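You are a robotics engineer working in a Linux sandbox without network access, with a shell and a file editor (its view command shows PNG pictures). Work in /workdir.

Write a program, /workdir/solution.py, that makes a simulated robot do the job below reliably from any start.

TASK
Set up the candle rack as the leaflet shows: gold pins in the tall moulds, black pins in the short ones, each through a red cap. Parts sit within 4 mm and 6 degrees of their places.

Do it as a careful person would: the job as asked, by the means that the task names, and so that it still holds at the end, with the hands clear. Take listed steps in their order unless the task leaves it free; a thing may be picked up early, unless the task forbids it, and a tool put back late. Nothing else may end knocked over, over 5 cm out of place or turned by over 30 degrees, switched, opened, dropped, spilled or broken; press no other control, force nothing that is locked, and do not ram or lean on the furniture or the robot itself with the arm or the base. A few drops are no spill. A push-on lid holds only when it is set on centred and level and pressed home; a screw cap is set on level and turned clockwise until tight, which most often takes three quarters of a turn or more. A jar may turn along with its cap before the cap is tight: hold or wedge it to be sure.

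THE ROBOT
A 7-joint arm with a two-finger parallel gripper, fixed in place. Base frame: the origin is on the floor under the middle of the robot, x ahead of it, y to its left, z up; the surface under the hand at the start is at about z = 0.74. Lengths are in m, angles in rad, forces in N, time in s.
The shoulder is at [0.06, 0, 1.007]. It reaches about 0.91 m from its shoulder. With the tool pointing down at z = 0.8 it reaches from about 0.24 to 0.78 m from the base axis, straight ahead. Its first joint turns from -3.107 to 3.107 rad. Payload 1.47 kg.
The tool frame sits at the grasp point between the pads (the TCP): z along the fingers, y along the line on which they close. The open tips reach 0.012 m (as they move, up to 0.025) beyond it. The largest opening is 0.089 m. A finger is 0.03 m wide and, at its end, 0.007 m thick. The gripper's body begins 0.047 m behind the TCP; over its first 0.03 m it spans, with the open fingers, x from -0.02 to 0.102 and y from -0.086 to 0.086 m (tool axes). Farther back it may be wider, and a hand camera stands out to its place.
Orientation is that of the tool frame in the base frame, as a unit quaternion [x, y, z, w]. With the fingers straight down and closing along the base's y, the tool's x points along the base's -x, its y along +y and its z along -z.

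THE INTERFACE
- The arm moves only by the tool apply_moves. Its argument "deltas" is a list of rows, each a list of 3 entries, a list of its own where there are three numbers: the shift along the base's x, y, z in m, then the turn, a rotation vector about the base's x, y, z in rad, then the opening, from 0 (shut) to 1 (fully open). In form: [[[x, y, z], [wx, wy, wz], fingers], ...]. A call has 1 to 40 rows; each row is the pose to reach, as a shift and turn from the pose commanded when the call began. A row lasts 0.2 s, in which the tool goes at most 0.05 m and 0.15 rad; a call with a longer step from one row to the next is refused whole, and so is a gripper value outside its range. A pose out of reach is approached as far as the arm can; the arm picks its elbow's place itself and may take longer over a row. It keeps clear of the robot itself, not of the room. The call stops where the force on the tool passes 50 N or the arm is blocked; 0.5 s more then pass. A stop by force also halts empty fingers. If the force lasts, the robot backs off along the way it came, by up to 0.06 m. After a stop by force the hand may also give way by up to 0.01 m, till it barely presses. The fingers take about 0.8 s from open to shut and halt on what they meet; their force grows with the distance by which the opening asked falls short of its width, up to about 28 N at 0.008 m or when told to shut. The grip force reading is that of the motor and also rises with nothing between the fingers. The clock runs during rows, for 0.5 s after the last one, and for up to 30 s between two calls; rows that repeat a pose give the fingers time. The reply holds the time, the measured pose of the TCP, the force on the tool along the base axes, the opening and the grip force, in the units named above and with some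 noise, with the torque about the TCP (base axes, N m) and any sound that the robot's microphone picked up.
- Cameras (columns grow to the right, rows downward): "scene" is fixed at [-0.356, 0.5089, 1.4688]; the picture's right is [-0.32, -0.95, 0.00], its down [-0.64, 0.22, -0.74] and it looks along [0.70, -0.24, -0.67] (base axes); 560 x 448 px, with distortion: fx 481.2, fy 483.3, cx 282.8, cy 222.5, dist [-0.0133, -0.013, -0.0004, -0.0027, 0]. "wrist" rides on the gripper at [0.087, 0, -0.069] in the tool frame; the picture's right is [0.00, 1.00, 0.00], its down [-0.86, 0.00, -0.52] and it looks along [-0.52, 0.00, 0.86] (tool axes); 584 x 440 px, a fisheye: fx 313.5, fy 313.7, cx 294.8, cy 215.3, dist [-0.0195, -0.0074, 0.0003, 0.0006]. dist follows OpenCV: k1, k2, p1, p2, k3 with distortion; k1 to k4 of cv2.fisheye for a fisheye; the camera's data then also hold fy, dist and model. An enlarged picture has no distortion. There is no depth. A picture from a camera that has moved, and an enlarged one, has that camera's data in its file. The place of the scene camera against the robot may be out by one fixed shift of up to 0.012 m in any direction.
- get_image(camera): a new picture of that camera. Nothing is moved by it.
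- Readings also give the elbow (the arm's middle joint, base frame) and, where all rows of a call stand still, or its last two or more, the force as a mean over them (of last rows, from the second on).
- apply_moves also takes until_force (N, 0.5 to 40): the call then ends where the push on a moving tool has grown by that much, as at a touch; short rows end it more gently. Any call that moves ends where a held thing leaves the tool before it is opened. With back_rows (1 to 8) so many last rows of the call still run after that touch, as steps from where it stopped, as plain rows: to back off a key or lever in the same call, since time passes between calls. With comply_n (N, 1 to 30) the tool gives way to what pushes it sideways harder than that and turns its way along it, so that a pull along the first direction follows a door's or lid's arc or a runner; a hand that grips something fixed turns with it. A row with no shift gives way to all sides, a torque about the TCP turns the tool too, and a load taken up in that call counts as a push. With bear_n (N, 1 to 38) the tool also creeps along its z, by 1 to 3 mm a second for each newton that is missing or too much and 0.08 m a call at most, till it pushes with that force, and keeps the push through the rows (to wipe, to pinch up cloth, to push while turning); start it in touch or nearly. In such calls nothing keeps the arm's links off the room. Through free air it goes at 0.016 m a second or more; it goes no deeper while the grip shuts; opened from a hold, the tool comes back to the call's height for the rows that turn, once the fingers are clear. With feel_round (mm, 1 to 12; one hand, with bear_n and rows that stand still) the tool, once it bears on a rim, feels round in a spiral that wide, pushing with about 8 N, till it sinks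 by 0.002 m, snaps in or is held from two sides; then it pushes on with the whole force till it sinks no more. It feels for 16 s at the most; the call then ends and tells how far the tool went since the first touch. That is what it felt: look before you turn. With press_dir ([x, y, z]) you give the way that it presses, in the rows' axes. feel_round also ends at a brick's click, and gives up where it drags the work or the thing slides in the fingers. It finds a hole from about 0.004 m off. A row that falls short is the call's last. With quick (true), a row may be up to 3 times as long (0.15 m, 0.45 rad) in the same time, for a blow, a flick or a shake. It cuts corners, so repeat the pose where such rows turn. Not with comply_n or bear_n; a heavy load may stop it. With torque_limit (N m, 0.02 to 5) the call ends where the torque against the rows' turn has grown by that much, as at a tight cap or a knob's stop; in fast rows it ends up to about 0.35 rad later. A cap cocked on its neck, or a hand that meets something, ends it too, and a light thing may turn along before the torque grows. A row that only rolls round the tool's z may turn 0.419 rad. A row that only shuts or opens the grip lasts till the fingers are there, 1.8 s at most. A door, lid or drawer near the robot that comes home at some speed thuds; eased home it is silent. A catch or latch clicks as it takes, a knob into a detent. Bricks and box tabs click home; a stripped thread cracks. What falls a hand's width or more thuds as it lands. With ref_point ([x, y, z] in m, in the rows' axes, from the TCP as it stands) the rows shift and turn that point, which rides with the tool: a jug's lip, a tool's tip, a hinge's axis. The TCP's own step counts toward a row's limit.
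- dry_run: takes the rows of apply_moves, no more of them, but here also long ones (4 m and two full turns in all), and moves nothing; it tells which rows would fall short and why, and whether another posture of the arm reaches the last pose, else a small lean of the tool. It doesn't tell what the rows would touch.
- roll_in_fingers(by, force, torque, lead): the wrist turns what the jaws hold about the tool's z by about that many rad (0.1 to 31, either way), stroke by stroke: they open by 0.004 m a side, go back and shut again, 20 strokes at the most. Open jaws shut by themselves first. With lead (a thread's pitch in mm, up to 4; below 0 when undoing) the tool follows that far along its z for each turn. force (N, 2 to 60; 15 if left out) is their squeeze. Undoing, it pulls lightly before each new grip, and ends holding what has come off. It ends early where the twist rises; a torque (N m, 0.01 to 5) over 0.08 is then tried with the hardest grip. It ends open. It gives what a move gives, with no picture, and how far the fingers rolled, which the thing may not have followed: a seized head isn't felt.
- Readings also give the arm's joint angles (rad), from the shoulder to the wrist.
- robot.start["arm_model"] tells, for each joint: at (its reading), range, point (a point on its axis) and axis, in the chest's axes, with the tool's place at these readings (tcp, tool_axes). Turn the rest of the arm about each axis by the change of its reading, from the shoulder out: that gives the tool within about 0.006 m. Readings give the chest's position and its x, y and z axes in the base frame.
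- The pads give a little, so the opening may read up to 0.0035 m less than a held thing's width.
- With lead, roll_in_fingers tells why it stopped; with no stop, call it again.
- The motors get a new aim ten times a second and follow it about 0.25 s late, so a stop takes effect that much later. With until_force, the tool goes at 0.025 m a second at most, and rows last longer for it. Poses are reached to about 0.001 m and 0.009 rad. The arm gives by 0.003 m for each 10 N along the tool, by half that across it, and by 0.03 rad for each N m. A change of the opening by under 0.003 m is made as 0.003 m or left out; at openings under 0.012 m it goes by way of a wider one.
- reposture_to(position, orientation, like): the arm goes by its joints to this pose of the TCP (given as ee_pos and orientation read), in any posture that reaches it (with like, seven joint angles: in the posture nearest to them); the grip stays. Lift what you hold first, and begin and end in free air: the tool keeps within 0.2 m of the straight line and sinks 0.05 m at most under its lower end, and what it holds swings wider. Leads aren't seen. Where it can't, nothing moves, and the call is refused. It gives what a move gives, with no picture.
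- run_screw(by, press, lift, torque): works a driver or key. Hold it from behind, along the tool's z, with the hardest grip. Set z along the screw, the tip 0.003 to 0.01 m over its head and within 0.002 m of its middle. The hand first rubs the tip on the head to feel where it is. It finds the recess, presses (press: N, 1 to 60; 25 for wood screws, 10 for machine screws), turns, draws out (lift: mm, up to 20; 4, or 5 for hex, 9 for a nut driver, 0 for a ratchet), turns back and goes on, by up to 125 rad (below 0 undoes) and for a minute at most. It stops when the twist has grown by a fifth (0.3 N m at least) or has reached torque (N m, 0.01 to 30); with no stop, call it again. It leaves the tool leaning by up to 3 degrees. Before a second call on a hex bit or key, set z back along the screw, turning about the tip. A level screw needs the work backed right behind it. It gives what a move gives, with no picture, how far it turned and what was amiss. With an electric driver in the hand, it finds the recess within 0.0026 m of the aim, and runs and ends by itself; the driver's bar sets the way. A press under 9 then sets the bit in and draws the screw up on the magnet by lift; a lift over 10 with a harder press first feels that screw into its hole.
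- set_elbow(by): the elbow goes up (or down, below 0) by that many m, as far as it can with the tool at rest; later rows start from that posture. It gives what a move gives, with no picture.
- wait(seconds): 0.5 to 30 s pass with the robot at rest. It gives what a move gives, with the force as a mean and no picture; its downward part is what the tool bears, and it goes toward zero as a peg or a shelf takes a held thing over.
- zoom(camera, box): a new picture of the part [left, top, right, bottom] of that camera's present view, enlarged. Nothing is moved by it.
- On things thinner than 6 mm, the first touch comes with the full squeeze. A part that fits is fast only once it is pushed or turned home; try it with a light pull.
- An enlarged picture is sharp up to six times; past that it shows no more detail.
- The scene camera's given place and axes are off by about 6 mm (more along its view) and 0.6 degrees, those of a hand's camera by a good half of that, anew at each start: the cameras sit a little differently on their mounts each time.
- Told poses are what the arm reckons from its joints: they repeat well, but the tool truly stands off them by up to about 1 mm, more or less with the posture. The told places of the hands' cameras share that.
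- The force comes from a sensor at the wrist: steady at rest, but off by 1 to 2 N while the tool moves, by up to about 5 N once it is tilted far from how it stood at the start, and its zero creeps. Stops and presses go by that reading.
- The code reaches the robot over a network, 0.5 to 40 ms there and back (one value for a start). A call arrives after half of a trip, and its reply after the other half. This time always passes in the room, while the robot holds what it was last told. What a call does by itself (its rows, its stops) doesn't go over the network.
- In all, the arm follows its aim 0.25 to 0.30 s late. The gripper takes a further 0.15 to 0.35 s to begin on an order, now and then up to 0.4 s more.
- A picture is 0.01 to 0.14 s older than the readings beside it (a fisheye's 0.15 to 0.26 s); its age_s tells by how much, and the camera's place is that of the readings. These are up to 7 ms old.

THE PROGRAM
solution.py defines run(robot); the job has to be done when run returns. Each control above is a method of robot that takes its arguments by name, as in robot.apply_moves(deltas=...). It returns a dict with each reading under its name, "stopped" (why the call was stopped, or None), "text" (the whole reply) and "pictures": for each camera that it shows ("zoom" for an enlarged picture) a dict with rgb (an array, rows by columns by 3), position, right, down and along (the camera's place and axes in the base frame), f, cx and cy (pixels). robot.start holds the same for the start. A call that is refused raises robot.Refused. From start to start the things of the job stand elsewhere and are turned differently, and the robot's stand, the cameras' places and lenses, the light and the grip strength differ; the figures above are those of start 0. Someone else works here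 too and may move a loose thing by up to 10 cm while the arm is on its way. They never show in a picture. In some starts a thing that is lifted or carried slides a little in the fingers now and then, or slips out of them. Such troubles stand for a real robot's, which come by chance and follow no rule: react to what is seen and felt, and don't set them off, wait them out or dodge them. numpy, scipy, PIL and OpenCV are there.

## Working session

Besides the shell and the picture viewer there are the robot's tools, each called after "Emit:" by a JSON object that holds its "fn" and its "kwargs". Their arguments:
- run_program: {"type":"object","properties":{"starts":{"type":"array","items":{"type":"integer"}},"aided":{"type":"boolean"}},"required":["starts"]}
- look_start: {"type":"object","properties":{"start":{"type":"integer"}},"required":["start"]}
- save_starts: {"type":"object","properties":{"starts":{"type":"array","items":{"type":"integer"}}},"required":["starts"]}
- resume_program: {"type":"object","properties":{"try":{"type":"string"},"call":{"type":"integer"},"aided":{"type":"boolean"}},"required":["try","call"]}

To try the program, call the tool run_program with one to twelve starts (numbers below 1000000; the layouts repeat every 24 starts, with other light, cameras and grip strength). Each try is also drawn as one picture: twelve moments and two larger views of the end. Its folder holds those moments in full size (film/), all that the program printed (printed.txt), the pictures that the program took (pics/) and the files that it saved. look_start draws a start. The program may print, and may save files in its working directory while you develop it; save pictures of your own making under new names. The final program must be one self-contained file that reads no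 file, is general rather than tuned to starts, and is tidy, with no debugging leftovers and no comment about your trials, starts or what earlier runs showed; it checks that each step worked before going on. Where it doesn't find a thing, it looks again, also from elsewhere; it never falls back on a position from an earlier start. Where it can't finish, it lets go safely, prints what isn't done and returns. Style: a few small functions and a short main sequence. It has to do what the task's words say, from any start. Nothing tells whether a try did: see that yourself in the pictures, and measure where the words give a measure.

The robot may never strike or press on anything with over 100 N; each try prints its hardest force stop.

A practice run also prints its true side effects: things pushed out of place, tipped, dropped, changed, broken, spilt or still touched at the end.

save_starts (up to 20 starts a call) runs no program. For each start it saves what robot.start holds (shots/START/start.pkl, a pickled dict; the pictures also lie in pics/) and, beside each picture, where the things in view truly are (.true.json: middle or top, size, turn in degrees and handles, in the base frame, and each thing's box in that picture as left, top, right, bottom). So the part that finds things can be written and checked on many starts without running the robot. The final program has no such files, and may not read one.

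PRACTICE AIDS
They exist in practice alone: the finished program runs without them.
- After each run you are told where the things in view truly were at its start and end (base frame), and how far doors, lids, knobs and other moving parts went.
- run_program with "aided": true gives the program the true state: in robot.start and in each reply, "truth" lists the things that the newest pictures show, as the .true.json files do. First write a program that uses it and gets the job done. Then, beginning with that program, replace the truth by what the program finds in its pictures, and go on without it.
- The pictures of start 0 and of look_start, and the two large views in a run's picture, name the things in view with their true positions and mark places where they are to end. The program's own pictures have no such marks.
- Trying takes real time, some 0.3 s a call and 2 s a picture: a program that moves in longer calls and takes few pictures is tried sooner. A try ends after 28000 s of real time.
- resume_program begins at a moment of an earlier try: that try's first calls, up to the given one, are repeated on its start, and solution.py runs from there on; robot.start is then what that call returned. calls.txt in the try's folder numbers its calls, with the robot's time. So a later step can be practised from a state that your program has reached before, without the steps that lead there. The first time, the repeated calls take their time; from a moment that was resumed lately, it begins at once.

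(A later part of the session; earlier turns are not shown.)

```bash
cd /workdir; cat src/a_geometry.py src/b_vision.py
```

```text
"""Sets up the candle rack: plate, moulds, pins and caps, in the order of the leaflet.

Things are found and measured by fitting their edges in pictures of the wrist camera.
A pose is a 4 x 4 matrix; a thing's own frame has its origin in the middle of its underside.
"""
import contextlib
import itertools

import cv2
import numpy as np
from scipy.ndimage import maximum_filter
from scipy.spatial.transform import Rotation

MM = 0.001
DEG = np.pi / 180
UP = np.array([0.0, 0.0, 1.0])
UPRIGHT, LYING, UPSIDE_DOWN = range(3)


class Trouble(Exception):
    """A step did not work out."""


# ---------------------------------------------------------------- geometry

def pose(position=(0, 0, 0), turn=(0, 0, 0)):
    T = np.eye(4)
    T[:3, :3] = cv2.Rodrigues(np.array(turn, float))[0]
    T[:3, 3] = position
    return T


def shifted(T, by):
    return pose(by) @ T


def apply(T, points):
    return np.asarray(points) @ T[:3, :3].T + T[:3, 3]


def inverse(T):
    return np.linalg.inv(T)


def unit(v):
    return v / (np.linalg.norm(v, axis=-1, keepdims=True) + 1e-12)


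def wrap(angle):
    return (angle + np.pi) % (2 * np.pi) - np.pi


def turn_of(T):
    return cv2.Rodrigues(T[:3, :3])[0][:, 0]


def yaw_of(T):
    return np.arctan2(T[1, 0], T[0, 0])


def facing(T, yaw):
    """The pose, or the same half a turn round, whichever is nearer to that yaw."""
    return T if np.cos(yaw_of(T) - yaw) > 0 else T @ pose(turn=np.pi * UP)


def lean_of(T):
    return np.arccos(np.clip(T[2, 2], -1, 1))


def posture_of(T):
    """UPRIGHT, LYING or UPSIDE_DOWN."""
    return round(lean_of(T) / (90 * DEG))


def is_aslant(T):
    return abs(T[2, 2]) < np.cos(8 * DEG)


def apart(A, B):
    """Level distance between two poses."""
    return np.linalg.norm(A[:2, 3] - B[:2, 3])


def box(x0, x1, y0, y1, z0, z1):
    return [(x0 + x1) / 2, (y0 + y1) / 2, (z0 + z1) / 2,
            abs(x1 - x0) / 2, abs(y1 - y0) / 2, (z1 - z0) / 2, 0, 0]


def disc(radius, z0, z1, x=0, y=0, hole=False):
    return [x, y, (z0 + z1) / 2, radius, radius, (z1 - z0) / 2, 1, hole]


class Shape:
    """Upright boxes and discs, less holes (given in mm), and the level edges that they have."""

    def __init__(self, *parts):
        parts = np.array(parts, float)
        self.centres, self.halves = parts[:, :3] * MM, parts[:, 3:6] * MM
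        self.round, self.hole = parts[:, 6] > 0, parts[:, 7] > 0
        self.low = (self.centres - self.halves).min(0)
        self.high = (self.centres + self.halves).max(0)
        outlines = [self._outline(k, side) for k in range(len(parts)) for side in (1, -1)]
        self.points, self.normals, self.on_top = (np.concatenate(a) for a in zip(*outlines))

    def _outline(self, k, side):
        a, b, c = self.halves[k]
        if self.round[k]:
            angles = np.linspace(0, 2 * np.pi, int(12 + a / MM * 2), endpoint=False)
            normals = np.stack([np.cos(angles), np.sin(angles), 0 * angles], 1)
            points = a * normals
        else:
            xs, ys = (np.linspace(4 * MM - h, h - 4 * MM, int(2 + h / MM / 3)) for h in (a, b))
            rows = [(x, s * b, 0, 0, s, 0) for s in (1, -1) for x in xs]
            rows += [(s * a, y, 0, s, 0, 0) for s in (1, -1) for y in ys]
            points, normals = np.hsplit(np.array(rows), 2)
        return (points + self.centres[k] + side * c * UP, -normals if self.hole[k] else normals,
                np.full(len(points), side > 0))

    def distance(self, points):
        """Signed distance of points from the surface."""
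        q = np.abs(points[..., None, :] - self.centres)
        e = q - self.halves
        e[..., self.round, 0] = np.hypot(q[..., 0], q[..., 1])[..., self.round] - self.halves[self.round, 0]
        e[..., self.round, 1] = -1
        e[..., self.hole, 2] -= 2 * MM
        d = np.linalg.norm(np.maximum(e, 0), axis=-1) + np.minimum(e.max(-1), 0)
        return np.maximum(d[..., ~self.hole].min(-1), -d[..., self.hole].min(-1, initial=1))

    def skin(self, spacing=7 * MM):
        """Points spread over the surface."""
        clouds = []
        for centre, half, is_round in zip(*(a[~self.hole] for a in (self.centres, self.halves, self.round))):
            grid = np.array(list(itertools.product(*(np.linspace(-1, 1, int(2 + 2 * h / spacing)) for h in half))))
            grid = grid[np.abs(grid).max(1) == 1]
            if is_round:
                grid[:, :2] /= np.maximum(1, np.hypot(grid[:, :1], grid[:, 1:2]))
            clouds.append(centre + grid * half)
        return np.concatenate(clouds)


class Thing:
    def __init__(self, kind, T, shape=None):
        self.kind, self.T, self.shape = kind, T, shape or SHAPES[kind]
        self.family = kind.split()[-1]

    @property
    def middle(self):
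        return apply(self.T, (self.shape.low + self.shape.high) / 2)

    @property
    def top(self):
        return apply(self.T, self.shape.points)[:, 2].max()

    @property
    def bottom(self):
        return apply(self.T, self.shape.points)[:, 2].min()

    def turned_over(self):
        """The same, end for end."""
        return Thing(self.kind, self.T @ pose(self.shape.high[2] * UP, (0, np.pi, 0)))

    def distance(self, points, within=0.05):
        """Distance of points (base frame) from the thing; exact up to `within`."""
        local = apply(inverse(self.T), points)
        near = ((local > self.shape.low - within) & (local < self.shape.high + within)).all(-1)
        d = np.full(near.shape, float(within))
        d[near] = np.minimum(self.shape.distance(local[near]), within)
        return d

    def room(self, others):
        """Distance from the nearest of the others, up to 0.05 m; below 0 where they overlap."""
        skin = apply(self.T, self.shape.skin())
        return min((other.distance(skin).min() for other in others), default=0.05)

    def is_apart_from(self, others):
        """Whether it neither cuts into one of the others nor is one of them over again."""
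        return self.room(others) > -5 * MM and all(np.linalg.norm(self.middle - t.middle) > 0.025
                                                   for t in others if t.family == self.family)


# ---------------------------------------------------------------- the kit and the hand

HOLES = [(x, y) for y in (37, -37) for x in (-74, 0, 74)]
COUNTS = {'plate': 1, 'tall mould': 3, 'short mould': 3, 'gold pin': 3, 'black pin': 3, 'cap': 6}
SHAPES = {
    'rack': Shape(box(-128, 128, -72, 72, 4, 24), box(106, 128, -72, 72, 24, 54), box(-128, -106, -72, 72, 24, 54),
                  disc(3, 54, 71, x=117), disc(3, 54, 71, x=-117)),
    'plate': Shape(box(-128, 128, -70, 70, 0, 9), *(disc(23, 0, 9, x, y, hole=True) for x, y in HOLES),
                   *(disc(4.6, 0, 9, x, hole=True) for x in (117, -117))),
    'tall mould': Shape(disc(22, 0, 110), disc(19, 4, 108.8, hole=True)),
    'short mould': Shape(disc(22, 0, 72), disc(19, 4, 70.8, hole=True)),
    'gold pin': Shape(disc(18, 0, 3), disc(2, 3, 130)),
    'black pin': Shape(disc(18, 0, 3), disc(2, 3, 92)),
    'cap': Shape(disc(26, 0, 13), disc(19, 9, 13, hole=True), disc(23, 0, 7, hole=True)),
    'trestle': Shape(box(-44, -30, -60, 60, -14, 0), box(30, 44, -60, 60, -14, 0), box(-59, 59, -6, 6, -14, 0)),
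    'leaflet': Shape(box(-212, 212, 0, 200, 0, 20),
                     *(box(-225, 225, z / 2, 200, z, z + 20) for z in range(20, 300, 20))),
    'patch': Shape(disc(90, 0, 40)),
}


def resting(kind, place, heading, posture):
    """The pose of a part with its middle over that place, tipped toward the heading; between two postures it leans."""
    shape = SHAPES[kind]
    droop = np.arctan2(shape.high[0] - 2 * MM, shape.high[2]) if 'pin' in kind and posture == LYING else 0
    T = pose(place, heading * UP) @ pose(turn=(0, posture * 90 * DEG + droop, 0)) @ pose(-shape.high[2] / 2 * UP)
    return shifted(T, (place[2] - apply(T, shape.points)[:, 2].min()) * UP)


def fingertip(opening):
    """How far the fingertips reach beyond the TCP at that opening."""
    return np.interp(opening / MM, [0, 18, 36, 49, 58, 71, 89], [24, 24.7, 23.9, 22.4, 20.9, 18.2, 12]) * MM


def hand_shape(opening):
    """The gripper and its camera in the tool frame."""
    pad, tip = opening / 2 / MM, fingertip(opening) / MM
    finger = [(15, 7, 13, 0), (15, 13, 36, 13), (13, 21, 52, 36), (9, 34, 62, 46), (8, 48 - pad / 8, 95, 56)]
    return Shape(*(box(-x, x, s * pad, s * (pad + y), tip - back, tip - front)
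                   for x, y, back, front in finger for s in (1, -1)),
                 box(-23, 23, -50, 50, -85, -47), box(-40, 40, -52, 52, -230, -85),
                 box(-56, -30, -18, 18, -130, -78), box(71, 103, -12, 12, -88, -54), box(40, 80, -6, 6, -125, -80))


# ---------------------------------------------------------------- vision

class View:
    """A picture, its camera, and what of the robot stands in it. `mount` corrects the camera's told pose."""

    def __init__(self, picture, mount, hand=()):
        self.picture, self.mount, self.hand = picture, mount, list(hand)
        self.image = cv2.GaussianBlur(picture['rgb'].astype(np.float32), (0, 0), 0.8)
        axes = np.transpose([picture[k] for k in ('right', 'down', 'along')])
        self.told = pose(picture['position'], Rotation.from_matrix(axes).as_rotvec())

    @property
    def eye(self):
        return (self.told @ self.mount)[:3, 3]

    def project(self, points, mount=None):
        q = apply(inverse(self.told @ (self.mount if mount is None else mount)), points)
        if self.picture.get('model') == 'fisheye':
            r = np.hypot(q[..., 0], q[..., 1]) + 1e-9
            angle = np.minimum(np.arctan2(r, q[..., 2]), 1.5)
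            scale = angle * np.polyval([*self.picture['dist'][::-1], 1], angle ** 2) / r
        else:
            scale = 1 / np.maximum(q[..., 2], MM)
        f = self.picture['f']
        return q[..., :2] * scale[..., None] * [f, self.picture.get('fy', f)] + [self.picture['cx'], self.picture['cy']]

    def sample(self, pixels, image=None):
        pixels = pixels.astype(np.float32)
        return cv2.remap(self.image if image is None else image, pixels[..., 0], pixels[..., 1],
                         cv2.INTER_LINEAR, borderMode=cv2.BORDER_REPLICATE)

    def frames(self, points):
        pixels = self.project(points)
        return ((pixels > 4) & (pixels < np.array(self.image.shape[1::-1]) - 5)).all(-1)

    def sees(self, points, others=(), own=None, margin=MM):
        """Which points lie in the picture, hidden neither by the hand, nor by others, nor by their own thing."""
        seen, ways = self.frames(points), unit(self.eye - points)
        lengths = np.linalg.norm(points - self.eye, axis=1, keepdims=True) - 0.04
        steps = np.minimum(np.arange(2.5 * MM, lengths.max(initial=0.01), MM + margin), lengths)[..., None]
        for thing, gap in [(t, margin) for t in (*self.hand, *others)] + [(own, -0.1 * MM)] * bool(own):
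            size = np.linalg.norm(thing.shape.high - thing.shape.low) / 2 + gap
            near = seen & (np.linalg.norm(np.cross(thing.middle - points, ways), axis=1) < size)
            seen[near] = thing.distance(points[near, None] + ways[near, None] * steps[near], 2 * margin).min(1) > gap
        return seen

    def colour(self, points):
        return np.median(self.sample(self.project(points)[None])[0], axis=0)

    def directions(self, blur):
        """The direction of the picture's edges, as a doubled angle, spread over so many pixels."""
        down, right = np.gradient(self.image, axis=(0, 1))
        field = np.dstack([(right ** 2 - down ** 2).sum(-1), 2 * (right * down).sum(-1)])
        return cv2.GaussianBlur(field / (np.linalg.norm(field, axis=-1, keepdims=True) + 30), (0, 0), blur)

    def edges_near(self, points, tangents, reach):
        """The picture's edges within `reach` (m) of a model's: their pixels and normals, and which were found."""
        pixels = self.project(points)
        along = unit(self.project(points + 0.1 * MM * tangents) - pixels)
        across = along[:, ::-1] * [1, -1]
        span = max(2.0, reach * self.picture['f'] / np.linalg.norm(points.mean(0) - self.eye))
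        steps = np.arange(-np.ceil(span) - 2, np.ceil(span) + 2.1, 0.5)
        line = pixels[:, None] + steps[:, None] * across[:, None]
        profile = sum(self.sample(line + k * along[:, None]) for k in (-2, -1, 0, 1, 2)) / 5
        slope = np.linalg.norm(profile[:, 2:] - profile[:, :-2], axis=-1)
        before, middle, after, steps = slope[:, :-2], slope[:, 1:-1], slope[:, 2:], steps[2:-2]
        peaks = middle * (middle >= before) * (middle > after)
        best = np.arange(len(points)), (peaks * np.exp(-(steps / span) ** 2)).argmax(1)
        bend = np.minimum(before[best] - 2 * middle[best] + after[best], -1e-6)
        offset = steps[best[1]] + np.clip(0.25 * (before[best] - after[best]) / bend, -0.5, 0.5)
        return pixels + offset[:, None] * across, across, peaks[best] > 2.5


def visible_edges(thing, view, others, every=1):
    """Points and tangents, in the thing's frame, of those of its edges and flanks that the view shows."""
    shape = thing.shape
    eye = apply(inverse(thing.T), view.eye)
    ways = unit(eye - shape.points)
    keep = (shape.on_top == (ways[:, 2] > 0)) | ((shape.normals * ways).sum(1) > 0.05)
    points, tangents = shape.points[keep], np.cross(UP, shape.normals[keep])
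    for k in np.flatnonzero(shape.round & ~shape.hole & (shape.halves[:, 2] > 0.02)):
        (radius, _, half), level = shape.halves[k], (eye - shape.centres[k]) * [1, 1, 0]
        angle = np.arccos(min(1, radius / np.linalg.norm(level)))
        flanks = [shape.centres[k] + radius * apply(pose(turn=side * angle * UP), unit(level)) + z * UP
                  for side in (1, -1) for z in np.arange(2 * MM - half, half - 4 * MM, 4 * MM)]
        points, tangents = np.vstack([points, flanks]), np.vstack([tangents, [UP] * len(flanks)])
    seen = view.sees(apply(thing.T, points[::every]), others, thing)
    return points[::every][seen], tangents[::every][seen]


def solve(residuals, count, scale):
    """Robust least squares; the unknowns are in units of their prior spread."""
    x = np.zeros(count)
    r0 = residuals(x)
    J = np.stack([(residuals(0.01 * e) - r0) / 0.01 for e in np.eye(count)], 1)
    for _ in range(12):
        weight = 0.1 / scale ** 2 / (1 + ((r0 + J @ x) / scale) ** 2) ** 2
        x = -np.linalg.solve(J.T * weight @ J + np.eye(count), J.T * weight @ r0)
    return x


def fit(thing, views, spread, others=(), reaches=(3, 1.5, 0.7, 0.4), mount_spread=(0,) * 6):
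    """Moves a thing (by about `spread`: mm and degrees in its own frame) till its edges lie on those in the views.

    With a mount_spread the camera's mount is fitted too. Returns which of its edge points match.
    """
    spreads = np.array([*spread, *mount_spread]) * np.tile([MM] * 3 + [DEG] * 3, 2)
    free = np.flatnonzero(spreads)
    models = [(view, *visible_edges(thing, view, others)) for view in views]
    models = [model for model in models if len(model[1]) > 8]
    if not models:
        return np.array([False])
    mount, top = views[0].mount, thing.shape.high[2] * UP

    def changes(x):
        d = np.zeros(12)
        d[free] = x * spreads[free]
        return thing.T @ pose(top + d[:3], d[3:6]) @ pose(-top), mount @ pose(d[6:9], d[9:])

    def residuals(x):
        T, M = changes(x)
        return np.concatenate([np.where(found, ((view.project(apply(T, points), M) - pixels) * across).sum(1), 1e3)
                               for (view, points, _), (pixels, across, found) in zip(models, matches)])

    for reach in reaches:
        matches = [view.edges_near(apply(thing.T, points), tangents @ thing.T[:3, :3].T, reach * MM)
                   for view, points, tangents in models]
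        pixel = np.mean([np.linalg.norm(thing.T[:3, 3] - view.eye) / view.picture['f'] for view, _, _ in models])
        scale = max(0.7, 0.5 * reach * MM / pixel)
        thing.T, mount[:] = changes(solve(residuals, len(free), scale))
    return np.abs(residuals(np.zeros(len(free)))) < max(0.8, 0.35 * MM / pixel)


def likeliest(things, views, spread, others=(), **options):
    """Fits each of the things and returns the one that explains the views best, after the share of it that matches."""
    matches, thing = max(((fit(thing, views, spread, others, **options), thing) for thing in things),
                         key=lambda pair: (pair[0] - 0.4).sum())
    return matches.sum() / (len(matches) + 10), thing


def seek(kind, views, poses, axes, reach, others=()):
    """Tries a kind at these poses, each shifted by up to `reach` along two axes. Returns the most promising things."""
    steps = np.linspace(-reach, reach, 25)
    shifts = np.array(list(itertools.product(steps, steps))) @ axes
    scores = np.zeros((len(poses), len(shifts)))
    for view in views:
        field = view.directions(reach / 20 * view.picture['f'] / np.linalg.norm(poses[0][:3, 3] - view.eye))
        for score, T in zip(scores, poses):
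            points, tangents = visible_edges(Thing(kind, T), view, (), every=1 + len(poses) // 200)
            if len(points) > 8:
                points, tangents = apply(T, points), tangents @ T[:3, :3].T
                x, y = unit(view.project(points + 0.1 * MM * tangents) - view.project(points)).T
                seen = view.sample(view.project(points + shifts[:, None]), field)
                score += (seen[..., 0] * (y * y - x * x) - seen[..., 1] * 2 * x * y).sum(1) / len(points) ** 0.5
    peaks = scores * (scores == maximum_filter(scores.reshape(-1, 25, 25), (1, 3, 3)).reshape(scores.shape))
    best = zip(*np.unravel_index(np.argsort(-peaks, axis=None)[:60], peaks.shape))
    things = [Thing(kind, shifted(poses[k], shifts[n])) for k, n in best]
    return [t for t in things if t.is_apart_from(others)][:8]


# For each kind: the mix of red, green and blue in which it outshines the mat, the heights of its plainest
# edges above the table (mm), the height at which it rests (mm), and a test of the colour just inside these edges.
LOOKS = {
    'plate': ((1, -0.5, -0.5), (23,), 14, lambda r, g, b: r > 1.15 * g),
    'rack': ((1, 0, 0), (24, 54), 0, lambda r, g, b: r > 1.2 * b),
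    'leaflet': ((0.3, 0, 0.7), (0,), 0, lambda r, g, b: min(r, b) > 0.75 * g > 60),
    'tall mould': ((1, 0, 0), (110,), 0, lambda r, g, b: r < 1.4 * g and b > 0.7 * g),
    'short mould': ((1, 0, 0), (72,), 0, lambda r, g, b: r < 1.4 * g and b > 0.7 * g),
    'gold pin': ((1, 0, -0.5), (3,), 0, lambda r, g, b: b < 0.6 * g and r < 1.8 * g),
    'black pin': ((1.5, -2, 0), (3,), 0, lambda r, g, b: 0.75 * g < r < 1.35 * g and 0.75 * g < b < 110),
    'cap': ((1, -0.5, -0.5), (13,), 0, lambda r, g, b: r > 1.7 * g),
}


def level_grid(centre, z, span, step):
    axis = np.arange(-span, span, step)
    return np.stack(np.meshgrid(centre[0] + axis, centre[1] + axis, [z]), -1)[:, :, 0]


def spot(kind, views, table, centre, span, step, yaws=(0.0,), count=1):
    """Slides a kind's outline over the views, as seen from above. Returns the best (score, thing) pairs."""
    tint, heights, rest, _ = LOOKS[kind]
    shape, contrast = SHAPES[kind], 30 if kind == 'leaflet' else 8
    grid = level_grid(centre, table, span, step)
    fields, outlines = [], []
    for height in heights:
        plane, field, cover = grid + height * MM * UP, 0, 0
        for view in views:
            framed = view.frames(plane)[..., None]
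            tinted = cv2.GaussianBlur(view.picture['rgb'] @ np.float32(tint), (0, 0), step / (3 * MM))
            flat = cv2.GaussianBlur(view.sample(view.project(plane), tinted), (0, 0), 0.6)
            slope = np.stack(np.gradient(flat)[::-1], -1) * framed
            field, cover = field + slope / np.sqrt((slope ** 2).sum(-1, keepdims=True) + contrast ** 2), cover + framed
        fields.append(np.float32(field / np.maximum(1, cover)))
        level = (np.abs(shape.points[:, 2] - (height - rest) * MM) < 1.5 * MM) & (shape.on_top == (height > 0))
        level &= shape.distance(shape.points + MM * (2 * UP - shape.normals)) > 0 if height else shape.points[:, 1] == 0
        outlines.append((shape.points[level], shape.normals[level]))
    radius = int(np.hypot(*shape.high[:2]) / step) + 2
    scores = np.zeros((len(yaws), *grid.shape[:2]), np.float32)
    for score, yaw in zip(scores, yaws):
        turn = pose(turn=yaw * UP)
        for field, (points, normals) in zip(fields, outlines):
            kernel = np.zeros((2 * radius + 1, 2 * radius + 1, 2), np.float32)
            columns, rows = (np.rint(apply(turn, points)[:, :2] / step).astype(int) + radius).T
            np.add.at(kernel, (rows, columns), -apply(turn, normals)[:, :2] / sum(len(p) for p, _ in outlines))
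            for k in (0, 1):
                score += cv2.filter2D(field[..., k], -1, kernel[..., k], borderType=cv2.BORDER_CONSTANT)
    best, found = scores.max(0), []
    for _ in range(count):
        at = np.unravel_index(best.argmax(), best.shape)
        yaw = yaws[scores[:, at[0], at[1]].argmax()]
        found.append((best[at], Thing(kind, pose(grid[at] + rest * MM * UP, yaw * UP))))
        cv2.circle(best, (int(at[1]), int(at[0])), int(0.02 / step), -1, -1)
    return found


def spot_parts(views, table, known, least=0.6):
    """The moulds, pins and caps that stand on the table in these views, apart from the known things."""
    candidates = [(score, part, view) for kind in COUNTS if kind != 'plate' for view in views
                  for score, part in spot(kind, [view], table, view.eye, 0.39, 1.5 * MM, count=COUNTS[kind] + 3)
                  if score > least]
    parts = []
    for score, part, view in sorted(candidates, key=lambda c: -c[0]):
        colour_fits, shape = LOOKS[part.kind][3], part.shape
        rim = shape.on_top & (np.hypot(*shape.points.T[:2]) > shape.high[0] - 0.1 * MM)
        inset = 1.5 * MM if part.family == 'mould' else 3.5 * MM
        face = apply(part.T, shape.points[rim] - inset * shape.normals[rim])
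        if (all(apart(part.T, other.T) > 0.03 for other in parts) and colour_fits(*view.colour(face))
                and view.sees(face, known + parts).mean() > 0.6
                and all(other.distance(face).min() > 0 for other in known)):
            fit(part, [view], (2, 2, 0, 0, 0, 0), known + parts, reaches=(1.5, 1))
            parts.append(part)
    return parts


def tealness(image):
    return (image[..., 1:].min(-1) - image[..., 0]) / (image.sum(-1) + 20)


def right_way_round(mould, views, others):
    """The lying mould, or the same end for end: its closed end mirrors the mat, its open end is grey."""
    ring, vote = Shape(disc(10, 0, 0)).points, 0
    for view, end in itertools.product(views, (1, -1)):
        face = apply(mould.T, ring + (end > 0) * mould.shape.high[2] * UP)
        facing_view = end * unit(view.eye - face.mean(0)) @ mould.T[:3, 2]
        if facing_view > 0.16 and view.sees(face, others).all():
            vote += end * facing_view * (tealness(view.colour(face)) - 0.033)
    return mould.turned_over() if vote > 0 else mould


def off_mat(view):
    """Which pixels do not show the teal mat."""
    teal, light = tealness(view.image), view.image.sum(-1)
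    usual = cv2.medianBlur(np.uint8(light / 3), 15) * 3.0
    return np.uint8((teal < 0.45 * np.median(teal[teal > 0.04])) | (light < 0.7 * usual))


def mat_outline(views, grid):
    """The polygon round all points of the grid that show as mat."""
    shown = sum(view.frames(grid) & (view.sample(view.project(grid), off_mat(view)) == 0) for view in views)
    wide = cv2.morphologyEx(np.uint8(shown > 0), cv2.MORPH_OPEN, np.ones((9, 9)))
    return cv2.convexHull(np.float32(grid[wide > 0][:, :2]))


def depth_in(outline, points):
    return np.array([cv2.pointPolygonTest(outline, (x, y), True) for x, y in points[:, :2]])


def strays(views, grid, outline, known):
    """The places where something that is not known hides the mat, the largest first."""
    hides, shows = np.zeros((2, *grid.shape[:2]), int)
    inside = depth_in(outline, grid.reshape(-1, 3)).reshape(hides.shape) > 0.015
    for view in views:
        framed = inside & view.frames(grid) & (np.linalg.norm(grid - view.eye, axis=-1) < 0.6)
        off = framed & (view.sample(view.project(grid), off_mat(view)) > 0)
        unknown = off.copy()
        unknown[off] = view.sees(grid[off], known, margin=0.01)
        unknown = cv2.dilate(np.uint8(unknown), np.ones((5, 5))) > 0
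        hides, shows = hides + unknown, shows + (framed & ~off & ~unknown)
    count, labels = cv2.connectedComponents(np.uint8((hides > 1) & (hides > shows)))
    blobs = sorted((grid[labels == k] for k in range(1, count)), key=len, reverse=True)
    return [blob.mean(0) for blob in blobs if len(blob) > 30]
```

```bash
cd /workdir; cat src/c_arm.py src/d_bench.py
```

```text
# ---------------------------------------------------------------- the arm

SHOULDER = np.array([0.06, 0.0, 1.007])
FULL_OPENING = 0.0888
FINGERS_DOWN = np.diag([1.0, -1.0, -1.0, 1.0])
MOST_TWIST, MOST_LEAN, MOST_BEND = 140 * DEG, 64 * DEG, 108 * DEG


def bearing(position):
    return np.arctan2(*(position - SHOULDER)[1::-1])


def radius_of(position):
    return np.hypot(*(position - SHOULDER)[:2])


def around(angle, radius, z):
    return np.array([SHOULDER[0] + radius * np.cos(angle), SHOULDER[1] + radius * np.sin(angle), z])


def hand_pose(position, twist=0.0, lean=0.0):
    """With no twist the camera is on the side away from the robot; with a lean the fingers point to that side."""
    return pose(position, (bearing(position) + twist) * UP) @ pose(turn=(0, -lean, 0)) @ FINGERS_DOWN


def twist_of(T):
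    return wrap(yaw_of(T) - bearing(T[:3, 3]))


def wrist_of(T):
    """The wrist joint lies 0.247 m behind the TCP and 0.076 m off its axis, toward the shoulder."""
    behind = apply(T, (0, 0, -0.247))
    return behind + 0.076 * unit(np.cross(T[:3, 2], np.cross(SHOULDER - behind, T[:3, 2])))


def reachable(T):
    return np.linalg.norm(wrist_of(T) - SHOULDER) < 0.637


def comfortable(T):
    """Whether the arm reaches the pose with its joints well inside their ranges and clear of itself."""
    lean, (wrist, *_, elbow) = lean_of(T @ FINGERS_DOWN), forearm(T)
    return (reachable(T) and abs(twist_of(T)) < MOST_TWIST and lean < MOST_LEAN
            and unit(wrist - elbow) @ T[:3, 2] > np.cos(MOST_BEND)
            and radius_of(apply(T, (0, 0, -0.247))) > 0.2 + 0.15 * np.sin(lean))


def forearm(T):
    """Points on the forearm's axis, with the elbow up."""
    wrist = wrist_of(T)
    elbow = (wrist + SHOULDER) / 2 + np.sqrt(max(0, 0.32 ** 2 - np.sum((wrist - SHOULDER) ** 2) / 4)) * UP
    return np.linspace(wrist, elbow, 8)


def within_reach(T):
    """The pose, moved toward the robot or away from it till the arm can reach it."""
    inward = unit((SHOULDER - T[:3, 3]) * [1, 1, 0])
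    while not reachable(T):
        T = shifted(T, 2 * MM * inward)
    return shifted(T, min(0, radius_of(apply(T, (0, 0, -0.247))) - 0.19) * inward)


def sweep(A, B, step=0.03):
    """Poses from A to B, round the shoulder, that start and end gently."""
    def polar(T):
        lean = turn_of(pose(turn=-yaw_of(T) * UP) @ T @ FINGERS_DOWN)
        return np.array([bearing(T[:3, 3]), radius_of(T[:3, 3]), T[2, 3], twist_of(T), *lean])

    a, b = polar(A), polar(B)
    d = b - a
    length = np.linalg.norm([d[0] * max(a[1], b[1]), d[1], d[2]])
    turn = max(abs(d[0] + d[3]), abs(d[3])) + np.linalg.norm(d[4:])
    count = int(np.ceil(np.pi / 2 * max(length / step, turn / 0.13)))
    way = [a + d * (1 - np.cos(np.pi * k / count)) / 2 for k in range(1, count + 1)]
    return [within_reach(pose(around(*c[:3]), (c[0] + c[3]) * UP) @ pose(turn=c[4:]) @ FINGERS_DOWN) for c in way]


def clearance(poses, skin, things):
    """The least distance of the things from the forearm and from a skin (tool frame) at these poses of the tool."""
    points, axis = np.concatenate([apply(T, skin) for T in poses]), np.concatenate([forearm(T) for T in poses])
    gaps = [min(t.distance(points, 0.03).min(), t.distance(axis, 0.085).min() - 0.055) for t in things]
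    return min(gaps, default=0.03)


class Arm:
    """The robot, and what it holds: `held` lies at `grip` in the tool frame."""

    def __init__(self, robot):
        self.robot, self.mount = robot, np.eye(4)
        self.held, self.grip, self.opening, self.cramped = None, None, FULL_OPENING, False
        self.note(robot.start)
        self.camera = inverse(self.T) @ View(robot.start['pictures']['wrist'], self.mount).told
        self.lens = robot.start['pictures']['wrist']

    def note(self, reply):
        self.T, self.width, self.joints = pose(reply['ee_pos']), reply['width'], reply['joint angles']
        self.T[:3, :3] = Rotation.from_quat(reply['orientation']).as_matrix()
        if self.held:
            self.held.T = self.T @ self.grip

    def call(self, control, **arguments):
        """Runs a move, unless it is refused. Returns whether the asked force stopped it; any other stop is trouble."""
        try:
            reply = getattr(self.robot, control)(**arguments)
        except self.robot.Refused:
            return False
        self.note(reply)
        stop = reply['stopped'] or ''
        self.cramped = 'blocked' in stop and 'robot' in stop
        if 'left the tool' in stop:
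            kind, self.held = self.held.kind if self.held else 'part', None
            raise Trouble(f'the {kind} slipped out of the fingers')
        if stop and 'as was asked' not in stop:
            raise Trouble(stop)
        return bool(stop)

    def is_at(self, T):
        return np.abs((self.T - T) * [1, 1, 1, 3]).max() < 0.03

    def follow(self, poses, **options):
        """Moves through the poses, as far as the arm can. Returns whether the asked force stopped the move."""
        for first in range(0, len(poses), 38):
            rows = [[(T[:3, 3] - self.T[:3, 3]).tolist(), turn_of(T @ inverse(self.T)).tolist(),
                     self.opening / FULL_OPENING] for T in poses[first:first + 38]]
            if self.call('apply_moves', deltas=rows + rows[-1:] * 2, **options):
                return True
            if not self.is_at(poses[first + len(rows) - 1]):
                break
        return False

    def unfold(self):
        """Goes to a place high over the table in the plain posture, elbow up."""
        if not self.cramped:
            self.rise(max(0.01, 1.05 - self.T[2, 3]))
        T = hand_pose(around(bearing(self.T[:3, 3]), 0.4, 1.1))
        for _ in range(2):
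            self.call('reposture_to', position=T[:3, 3].tolist(), like=[bearing(T[:3, 3]), -0.4, 0, 2.0, 0, 1.4, 0],
                      orientation=Rotation.from_matrix(T[:3, :3]).as_quat().tolist())
            if self.is_at(T):
                return
            self.follow(sweep(self.T, T))

    def open(self, opening):
        self.opening, self.held = min(opening, FULL_OPENING), None
        self.follow([self.T])

    def shut(self, opening=0.0):
        self.opening = max(opening, 0.0)
        self.follow([self.T] * 3)

    def skin(self):
        points = hand_shape(max(self.width, 0)).skin()
        return np.vstack([points, apply(self.grip, self.held.shape.skin())]) if self.held else points

    def route(self, goal, things, floor):
        """Poses up till hand and load are above `floor` and clear of the things, across, and down to the goal."""
        skin = self.skin()
        lowest = min((skin @ T[2, :3]).min() for T in (self.T, goal))
        for height in floor - lowest + np.arange(0, 0.35, 0.025):
            up, over = (shifted(T, max(0, height - T[2, 3]) * UP) for T in (self.T, goal))
            across = sweep(up, over)
            if clearance(across + [within_reach(over)], skin, things) > 0.015:
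                return sweep(self.T, up, 0.02) + across + sweep(over, goal, 0.025)
        raise Trouble('there is no free way for the hand')

    def travel(self, goal, things, floor):
        """Follows the route to the goal, and keeps the arm from winding itself up on the way."""
        for attempt in range(2):
            wound = abs(self.joints[2]) > 1.5 or abs(self.joints[4]) > 1.6 and lean_of(self.T @ FINGERS_DOWN) < 0.5
            if attempt or wound or self.cramped:
                self.unfold()
            self.follow(self.route(goal, things, floor))
            if self.is_at(within_reach(goal)):
                if abs(self.joints[2]) > 0.4:
                    self.call('set_elbow', by=0.2)
                return
        raise Trouble('the arm fell short of its aim')

    def bring(self, goal, point=(0, 0, 0), tolerance=0.4 * MM):
        """Goes to a goal nearby, level at the greater height, and corrects till that point of the tool is there."""
        rise = (goal[2, 3] - self.T[2, 3]) * UP
        corner = shifted(self.T, rise) if rise[2] > 0 else shifted(goal, -rise)
        self.follow(sweep(self.T, corner, 0.015) + sweep(corner, goal, 0.015))
        for _ in range(5):
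            error = apply(goal, point) - apply(self.T, point)
            if np.linalg.norm(error * [1, 1, 0.2]) < tolerance:
                break
            if not self.is_at(goal):
                raise Trouble('the arm fell short of its aim')
            self.follow([shifted(self.T, 0.8 * error)])

    def lower(self, depth, force):
        """Goes down by that depth, slowly at both ends. Returns whether a touch stopped it."""
        slow = np.arange(1, 10) * MM
        depths = np.linspace(0, depth, int(depth / MM) + 2)[1:] if depth < 0.03 else \
            [*slow, *np.linspace(0.01, depth - 0.01, 19), *(depth - slow[-2::-1]), depth]
        return self.follow([shifted(self.T, -d * UP) for d in depths], until_force=force)

    def rise(self, height):
        self.follow(sweep(self.T, shifted(self.T, height * UP), 0.015))

    def look(self, *things):
        """A view from the wrist: the whole picture, or an enlarged one of these things."""
        hand = [Thing('hand', self.T, hand_shape(max(self.width, 0)))]
        if not things:
            return View(self.robot.get_image(camera='wrist')['pictures']['wrist'], self.mount, hand)
        wide = View(self.lens, self.mount)
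        wide.told = self.T @ self.camera
        pixels = np.concatenate([wide.project(apply(thing.T, thing.shape.points)) for thing in things])
        size = np.array(wide.image.shape[1::-1])
        half = np.clip(np.ptp(pixels, axis=0).max() / 2 + 22, 48, 200)
        middle = np.clip((pixels.min(0) + pixels.max(0)) / 2, half, size - half)
        frame = [int(v) for v in (*(middle - half), *(middle + half))]
        return View(self.robot.zoom(camera='wrist', box=frame)['pictures']['zoom'], self.mount, hand)


# ---------------------------------------------------------------- what stands where

class Bench:
    """What is known of the table: `fixed` things, the `built` rack with all that is in it, and `loose` parts."""

    def __init__(self, arm):
        self.arm, self.table, self.mat = arm, 0.74, None
        self.fixed, self.built, self.loose = [], [], []
        self.sector = self.mat_sector(View(arm.robot.start['pictures']['scene'], np.eye(4)))
        self.centre = around(np.mean(self.sector), 0.45, 0)

    def others(self, *but):
        return [t for t in self.fixed + self.built + self.loose if t not in but]

    def missing(self):
        """The kinds of which not all parts are accounted for."""
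        return [kind for kind, count in COUNTS.items() if sum(t.kind == kind for t in self.others()) < count]

    def travel(self, goal):
        self.arm.travel(goal, self.others(), self.table + 0.15)

    def mat_sector(self, view):
        """The bearings between which the scene camera shows the mat."""
        angles = np.arange(-130, 131, 5) * DEG
        points = np.array([[around(a, r, self.table) for r in np.arange(0.3, 0.75, 0.02)] for a in angles])
        on_mat = angles[((tealness(view.sample(view.project(points))) > 0.04) & view.frames(points)).mean(1) > 0.2]
        return (on_mat.min(), on_mat.max()) if len(on_mat) > 8 else (-90 * DEG, 90 * DEG)

    def overview(self, attempt=0):
        """Views from a far and a near row along the mat; later attempts look from other places."""
        angles = np.linspace(self.sector[0] + 0.2, self.sector[1] - 0.2, 4 + attempt)
        if bearing(self.arm.T[:3, 3]) > angles.mean():
            angles = angles[::-1]
        views = []
        self.arm.shut()
        for radius, lean, row in [(0.54 - 0.04 * (attempt % 2), 25, angles), (0.34, 20 - 14 * attempt, angles[::-1])]:
            for angle in row:
                self.travel(hand_pose(around(angle, radius, self.table + 0.34), 0, lean * DEG))
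                views.append(self.arm.look())
        return views

    def circle(self, thing, stations=((120, 0), (0, 0), (-120, 0))):
        """Enlarged views of a thing, with the hand at each of these twists and leans (degrees)."""
        views, skin, focus = [], self.arm.skin(), apply(self.arm.camera, (0, 0, 0.31))
        for twist, lean in stations:
            T = within_reach(hand_pose(thing.middle, twist * DEG, lean * DEG) @ pose(-focus))
            while clearance([T], skin, self.others()) < 0.02:
                T = within_reach(shifted(T, 0.02 * UP))
            self.travel(T)
            views.append(self.arm.look(thing))
        return views

    def find(self, kind, views, yaws=np.arange(0, 180, 3) * DEG, raised=0.0):
        """The best match for a large thing anywhere on the table."""
        return spot(kind, views, self.table + raised, self.centre, 0.65, 4 * MM, yaws)[0][1]

    def calibrate(self):
        """Fits the wrist camera's mount and the table's height on the plate, seen from all sides."""
        for attempt in range(3):
            views = self.overview(attempt)
            plate = self.find('plate', views)
            both = self.circle(plate, [(0, 25), (60, 0), (120, 0), (0, 0), (-60, 0), (-120, 0)]) + views
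            self.arm.mount[:] = np.eye(4)
            fit(plate, both, (10, 10, 10, 0, 0, 3), reaches=(15, 12, 10, 8, 6, 4, 3, 1.5, 0.7, 0.4),
                mount_spread=(5, 5, 8, 1, 1, 1))
            if fit(plate, both, (1, 1, 1, 0, 0, 1), reaches=(0.7, 0.4), mount_spread=(1,) * 6).mean() > 0.6:
                self.table = plate.T[2, 3] - LOOKS['plate'][2] * MM
                self.fixed = [Thing('trestle', plate.T)]
                self.mat = mat_outline(views, level_grid(self.centre, self.table, 0.7, 4 * MM))
                return views
        raise Trouble('the plate was not found')

    def find_rack(self, views):
        """Finds the rack, with its y pointing away from the robot, and the leaflet behind it."""
        for attempt in range(1, 4):
            rack = self.find('rack', views)
            if fit(rack, views, (5, 5, 0, 0, 0, 2), reaches=(6, 3, 2, 1)).mean() > 0.4:
                away = bearing(rack.T[:3, 3]) - np.pi / 2
                self.built = [Thing('rack', facing(rack.T, away))]
                self.fixed.append(self.find('leaflet', views, away + np.arange(-70, 70, 1.5) * DEG))
                return
            views = self.overview(attempt)
        raise Trouble('the rack was not found')

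    def shift_rack(self, change):
        for thing in self.built:
            thing.T = change @ thing.T

    def follow_rack(self, views):
        """Finds the rack again, by its plate once that is on."""
        old = self.built[:2][-1]
        found = self.find(old.kind, views, raised=40 * MM * (old.kind == 'plate'))
        guesses = [Thing(old.kind, old.T), Thing(old.kind, facing(found.T, yaw_of(old.T)))]
        share, new = likeliest(guesses, views, (5, 5, 0, 0, 0, 2), self.built[2:], reaches=(6, 3, 2, 1))
        if share > 0.35:
            self.shift_rack(new.T @ inverse(old.T))

    def find_plate(self, views):
        """Finds the plate on its trestle, on the table, on the rack or aslant."""
        guesses = [self.find('plate', views, raised=z * MM) for z in (0, -14, 15, 30, 45)]
        share, plate = likeliest(guesses, views, (5, 5, 8, 6, 6, 3), self.built, reaches=(10, 8, 6, 4, 3, 2, 1, 1))
        if share > 0.45:
            self.loose.append(plate)

    def identify(self, places, views, least, guesses=()):
        """Finds which of the missing parts rests near one of the places, and how: flat, or leaning on something."""
        headings, others = np.arange(0, 360, 10) * DEG, self.others()
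        flat = [(0, UPRIGHT), (0, UPSIDE_DOWN), *itertools.product(headings, [LYING])]
        leaning = list(itertools.product(headings, np.arange(10, 130, 10) / 90))
        guesses = [guess for guess in guesses if guess.is_apart_from(others)]
        for rests, enough in (flat, 0.55), (leaning, least):
            for kind, place in itertools.product(set(self.missing()) - {'plate'}, places):
                poses = [resting(kind, place, *rest) for rest in rests]
                guesses += seek(kind, views, poses, np.eye(3)[:2], 0.045, others)
            if guesses:
                share, part = likeliest(guesses, views, (3, 3, 3, 3, 3, 0), others, reaches=(6, 4, 3, 1.5, 1, 0.7))
                if share > enough and part.is_apart_from(others):
                    lying_mould = part.family == 'mould' and posture_of(part.T) == LYING
                    self.loose.append(right_way_round(part, views, others) if lying_mould else part)
                    return
                guesses = [part]

    def find_fallen(self, views):
        """Looks closely at whatever else lies on the mat, while a part is missing."""
        grid, visited = level_grid(self.centre, self.table + 8 * MM, 0.7, 4 * MM), []
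        while self.missing() and len(visited) < 10:
            places = [p for p in strays(views, grid, self.mat, self.others())
                      if radius_of(p) < 0.9 and all(np.linalg.norm(p - q) > 0.015 for q in visited)]
            if not places:
                break
            visited.append(places[0])
            self.arm.open(FULL_OPENING)
            place = places[0] - 8 * MM * UP
            self.identify([place], self.circle(Thing('patch', pose(place))), 0.38)

    def find_on_rack(self, plate):
        """Looks for a missing part in the holes, on the plate and on top of the moulds."""
        holes = [plate.T @ pose((x * MM, y * MM, 0)) for x, y in HOLES]
        sunken = [Thing(kind, shifted(T, -28 * MM * UP)) for kind in self.missing() for T in holes]
        places = [apply(T, 9 * MM * UP) for T in holes]
        places += [apply(t.T, (t.shape.high[2] - 3 * MM) * UP) for t in self.built if t.family == 'mould']
        self.arm.open(FULL_OPENING)
        self.identify(places, self.circle(Thing('plate', shifted(plate.T, 0.05 * UP))), 0.49, sunken)

    def survey(self, views=None):
        """Finds the rack and all loose parts anew. While one is missing: looks from other places, then on the rack."""
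        for attempt in range(3):
            views = views or self.overview(attempt)
            self.loose = []
            self.follow_rack(views)
            if 'plate' in self.missing():
                self.find_plate(views)
            for part in spot_parts(views, self.table, self.others()):
                if part.kind in self.missing():
                    self.loose.append(part)
            self.find_fallen(views)
            if not self.missing():
                return
            views = None
        if len(self.built) > 1:
            self.find_on_rack(self.built[1])

    def notice(self, view):
        """Takes note of parts that stand where none was known."""
        for part in spot_parts([view], self.table, self.others(), least=0.75):
            if all(apart(part.T, t.T) > 0.02 for t in self.loose):
                self.loose.append(part)

    def free_spots(self, part):
        """Places for the part on the mat, well in reach; the roomiest and nearest first."""
        angles, radii = np.arange(*self.sector, 2 * DEG), np.arange(0.38, 0.67, 0.02)
        spots = np.array([around(angle, radius, self.table) for angle in angles for radius in radii])
        room = np.min([t.distance(spots + 3 * MM * UP, 0.12) for t in self.others(part)], axis=0)
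        worth = np.minimum(room, depth_in(self.mat, spots) - 0.04) - 0.05 * np.linalg.norm(spots - part.middle, axis=1)
        for _ in range(12):
            best = spots[worth.argmax()]
            worth[np.linalg.norm(spots - best, axis=1) < 0.05] = -1
            yield best
```

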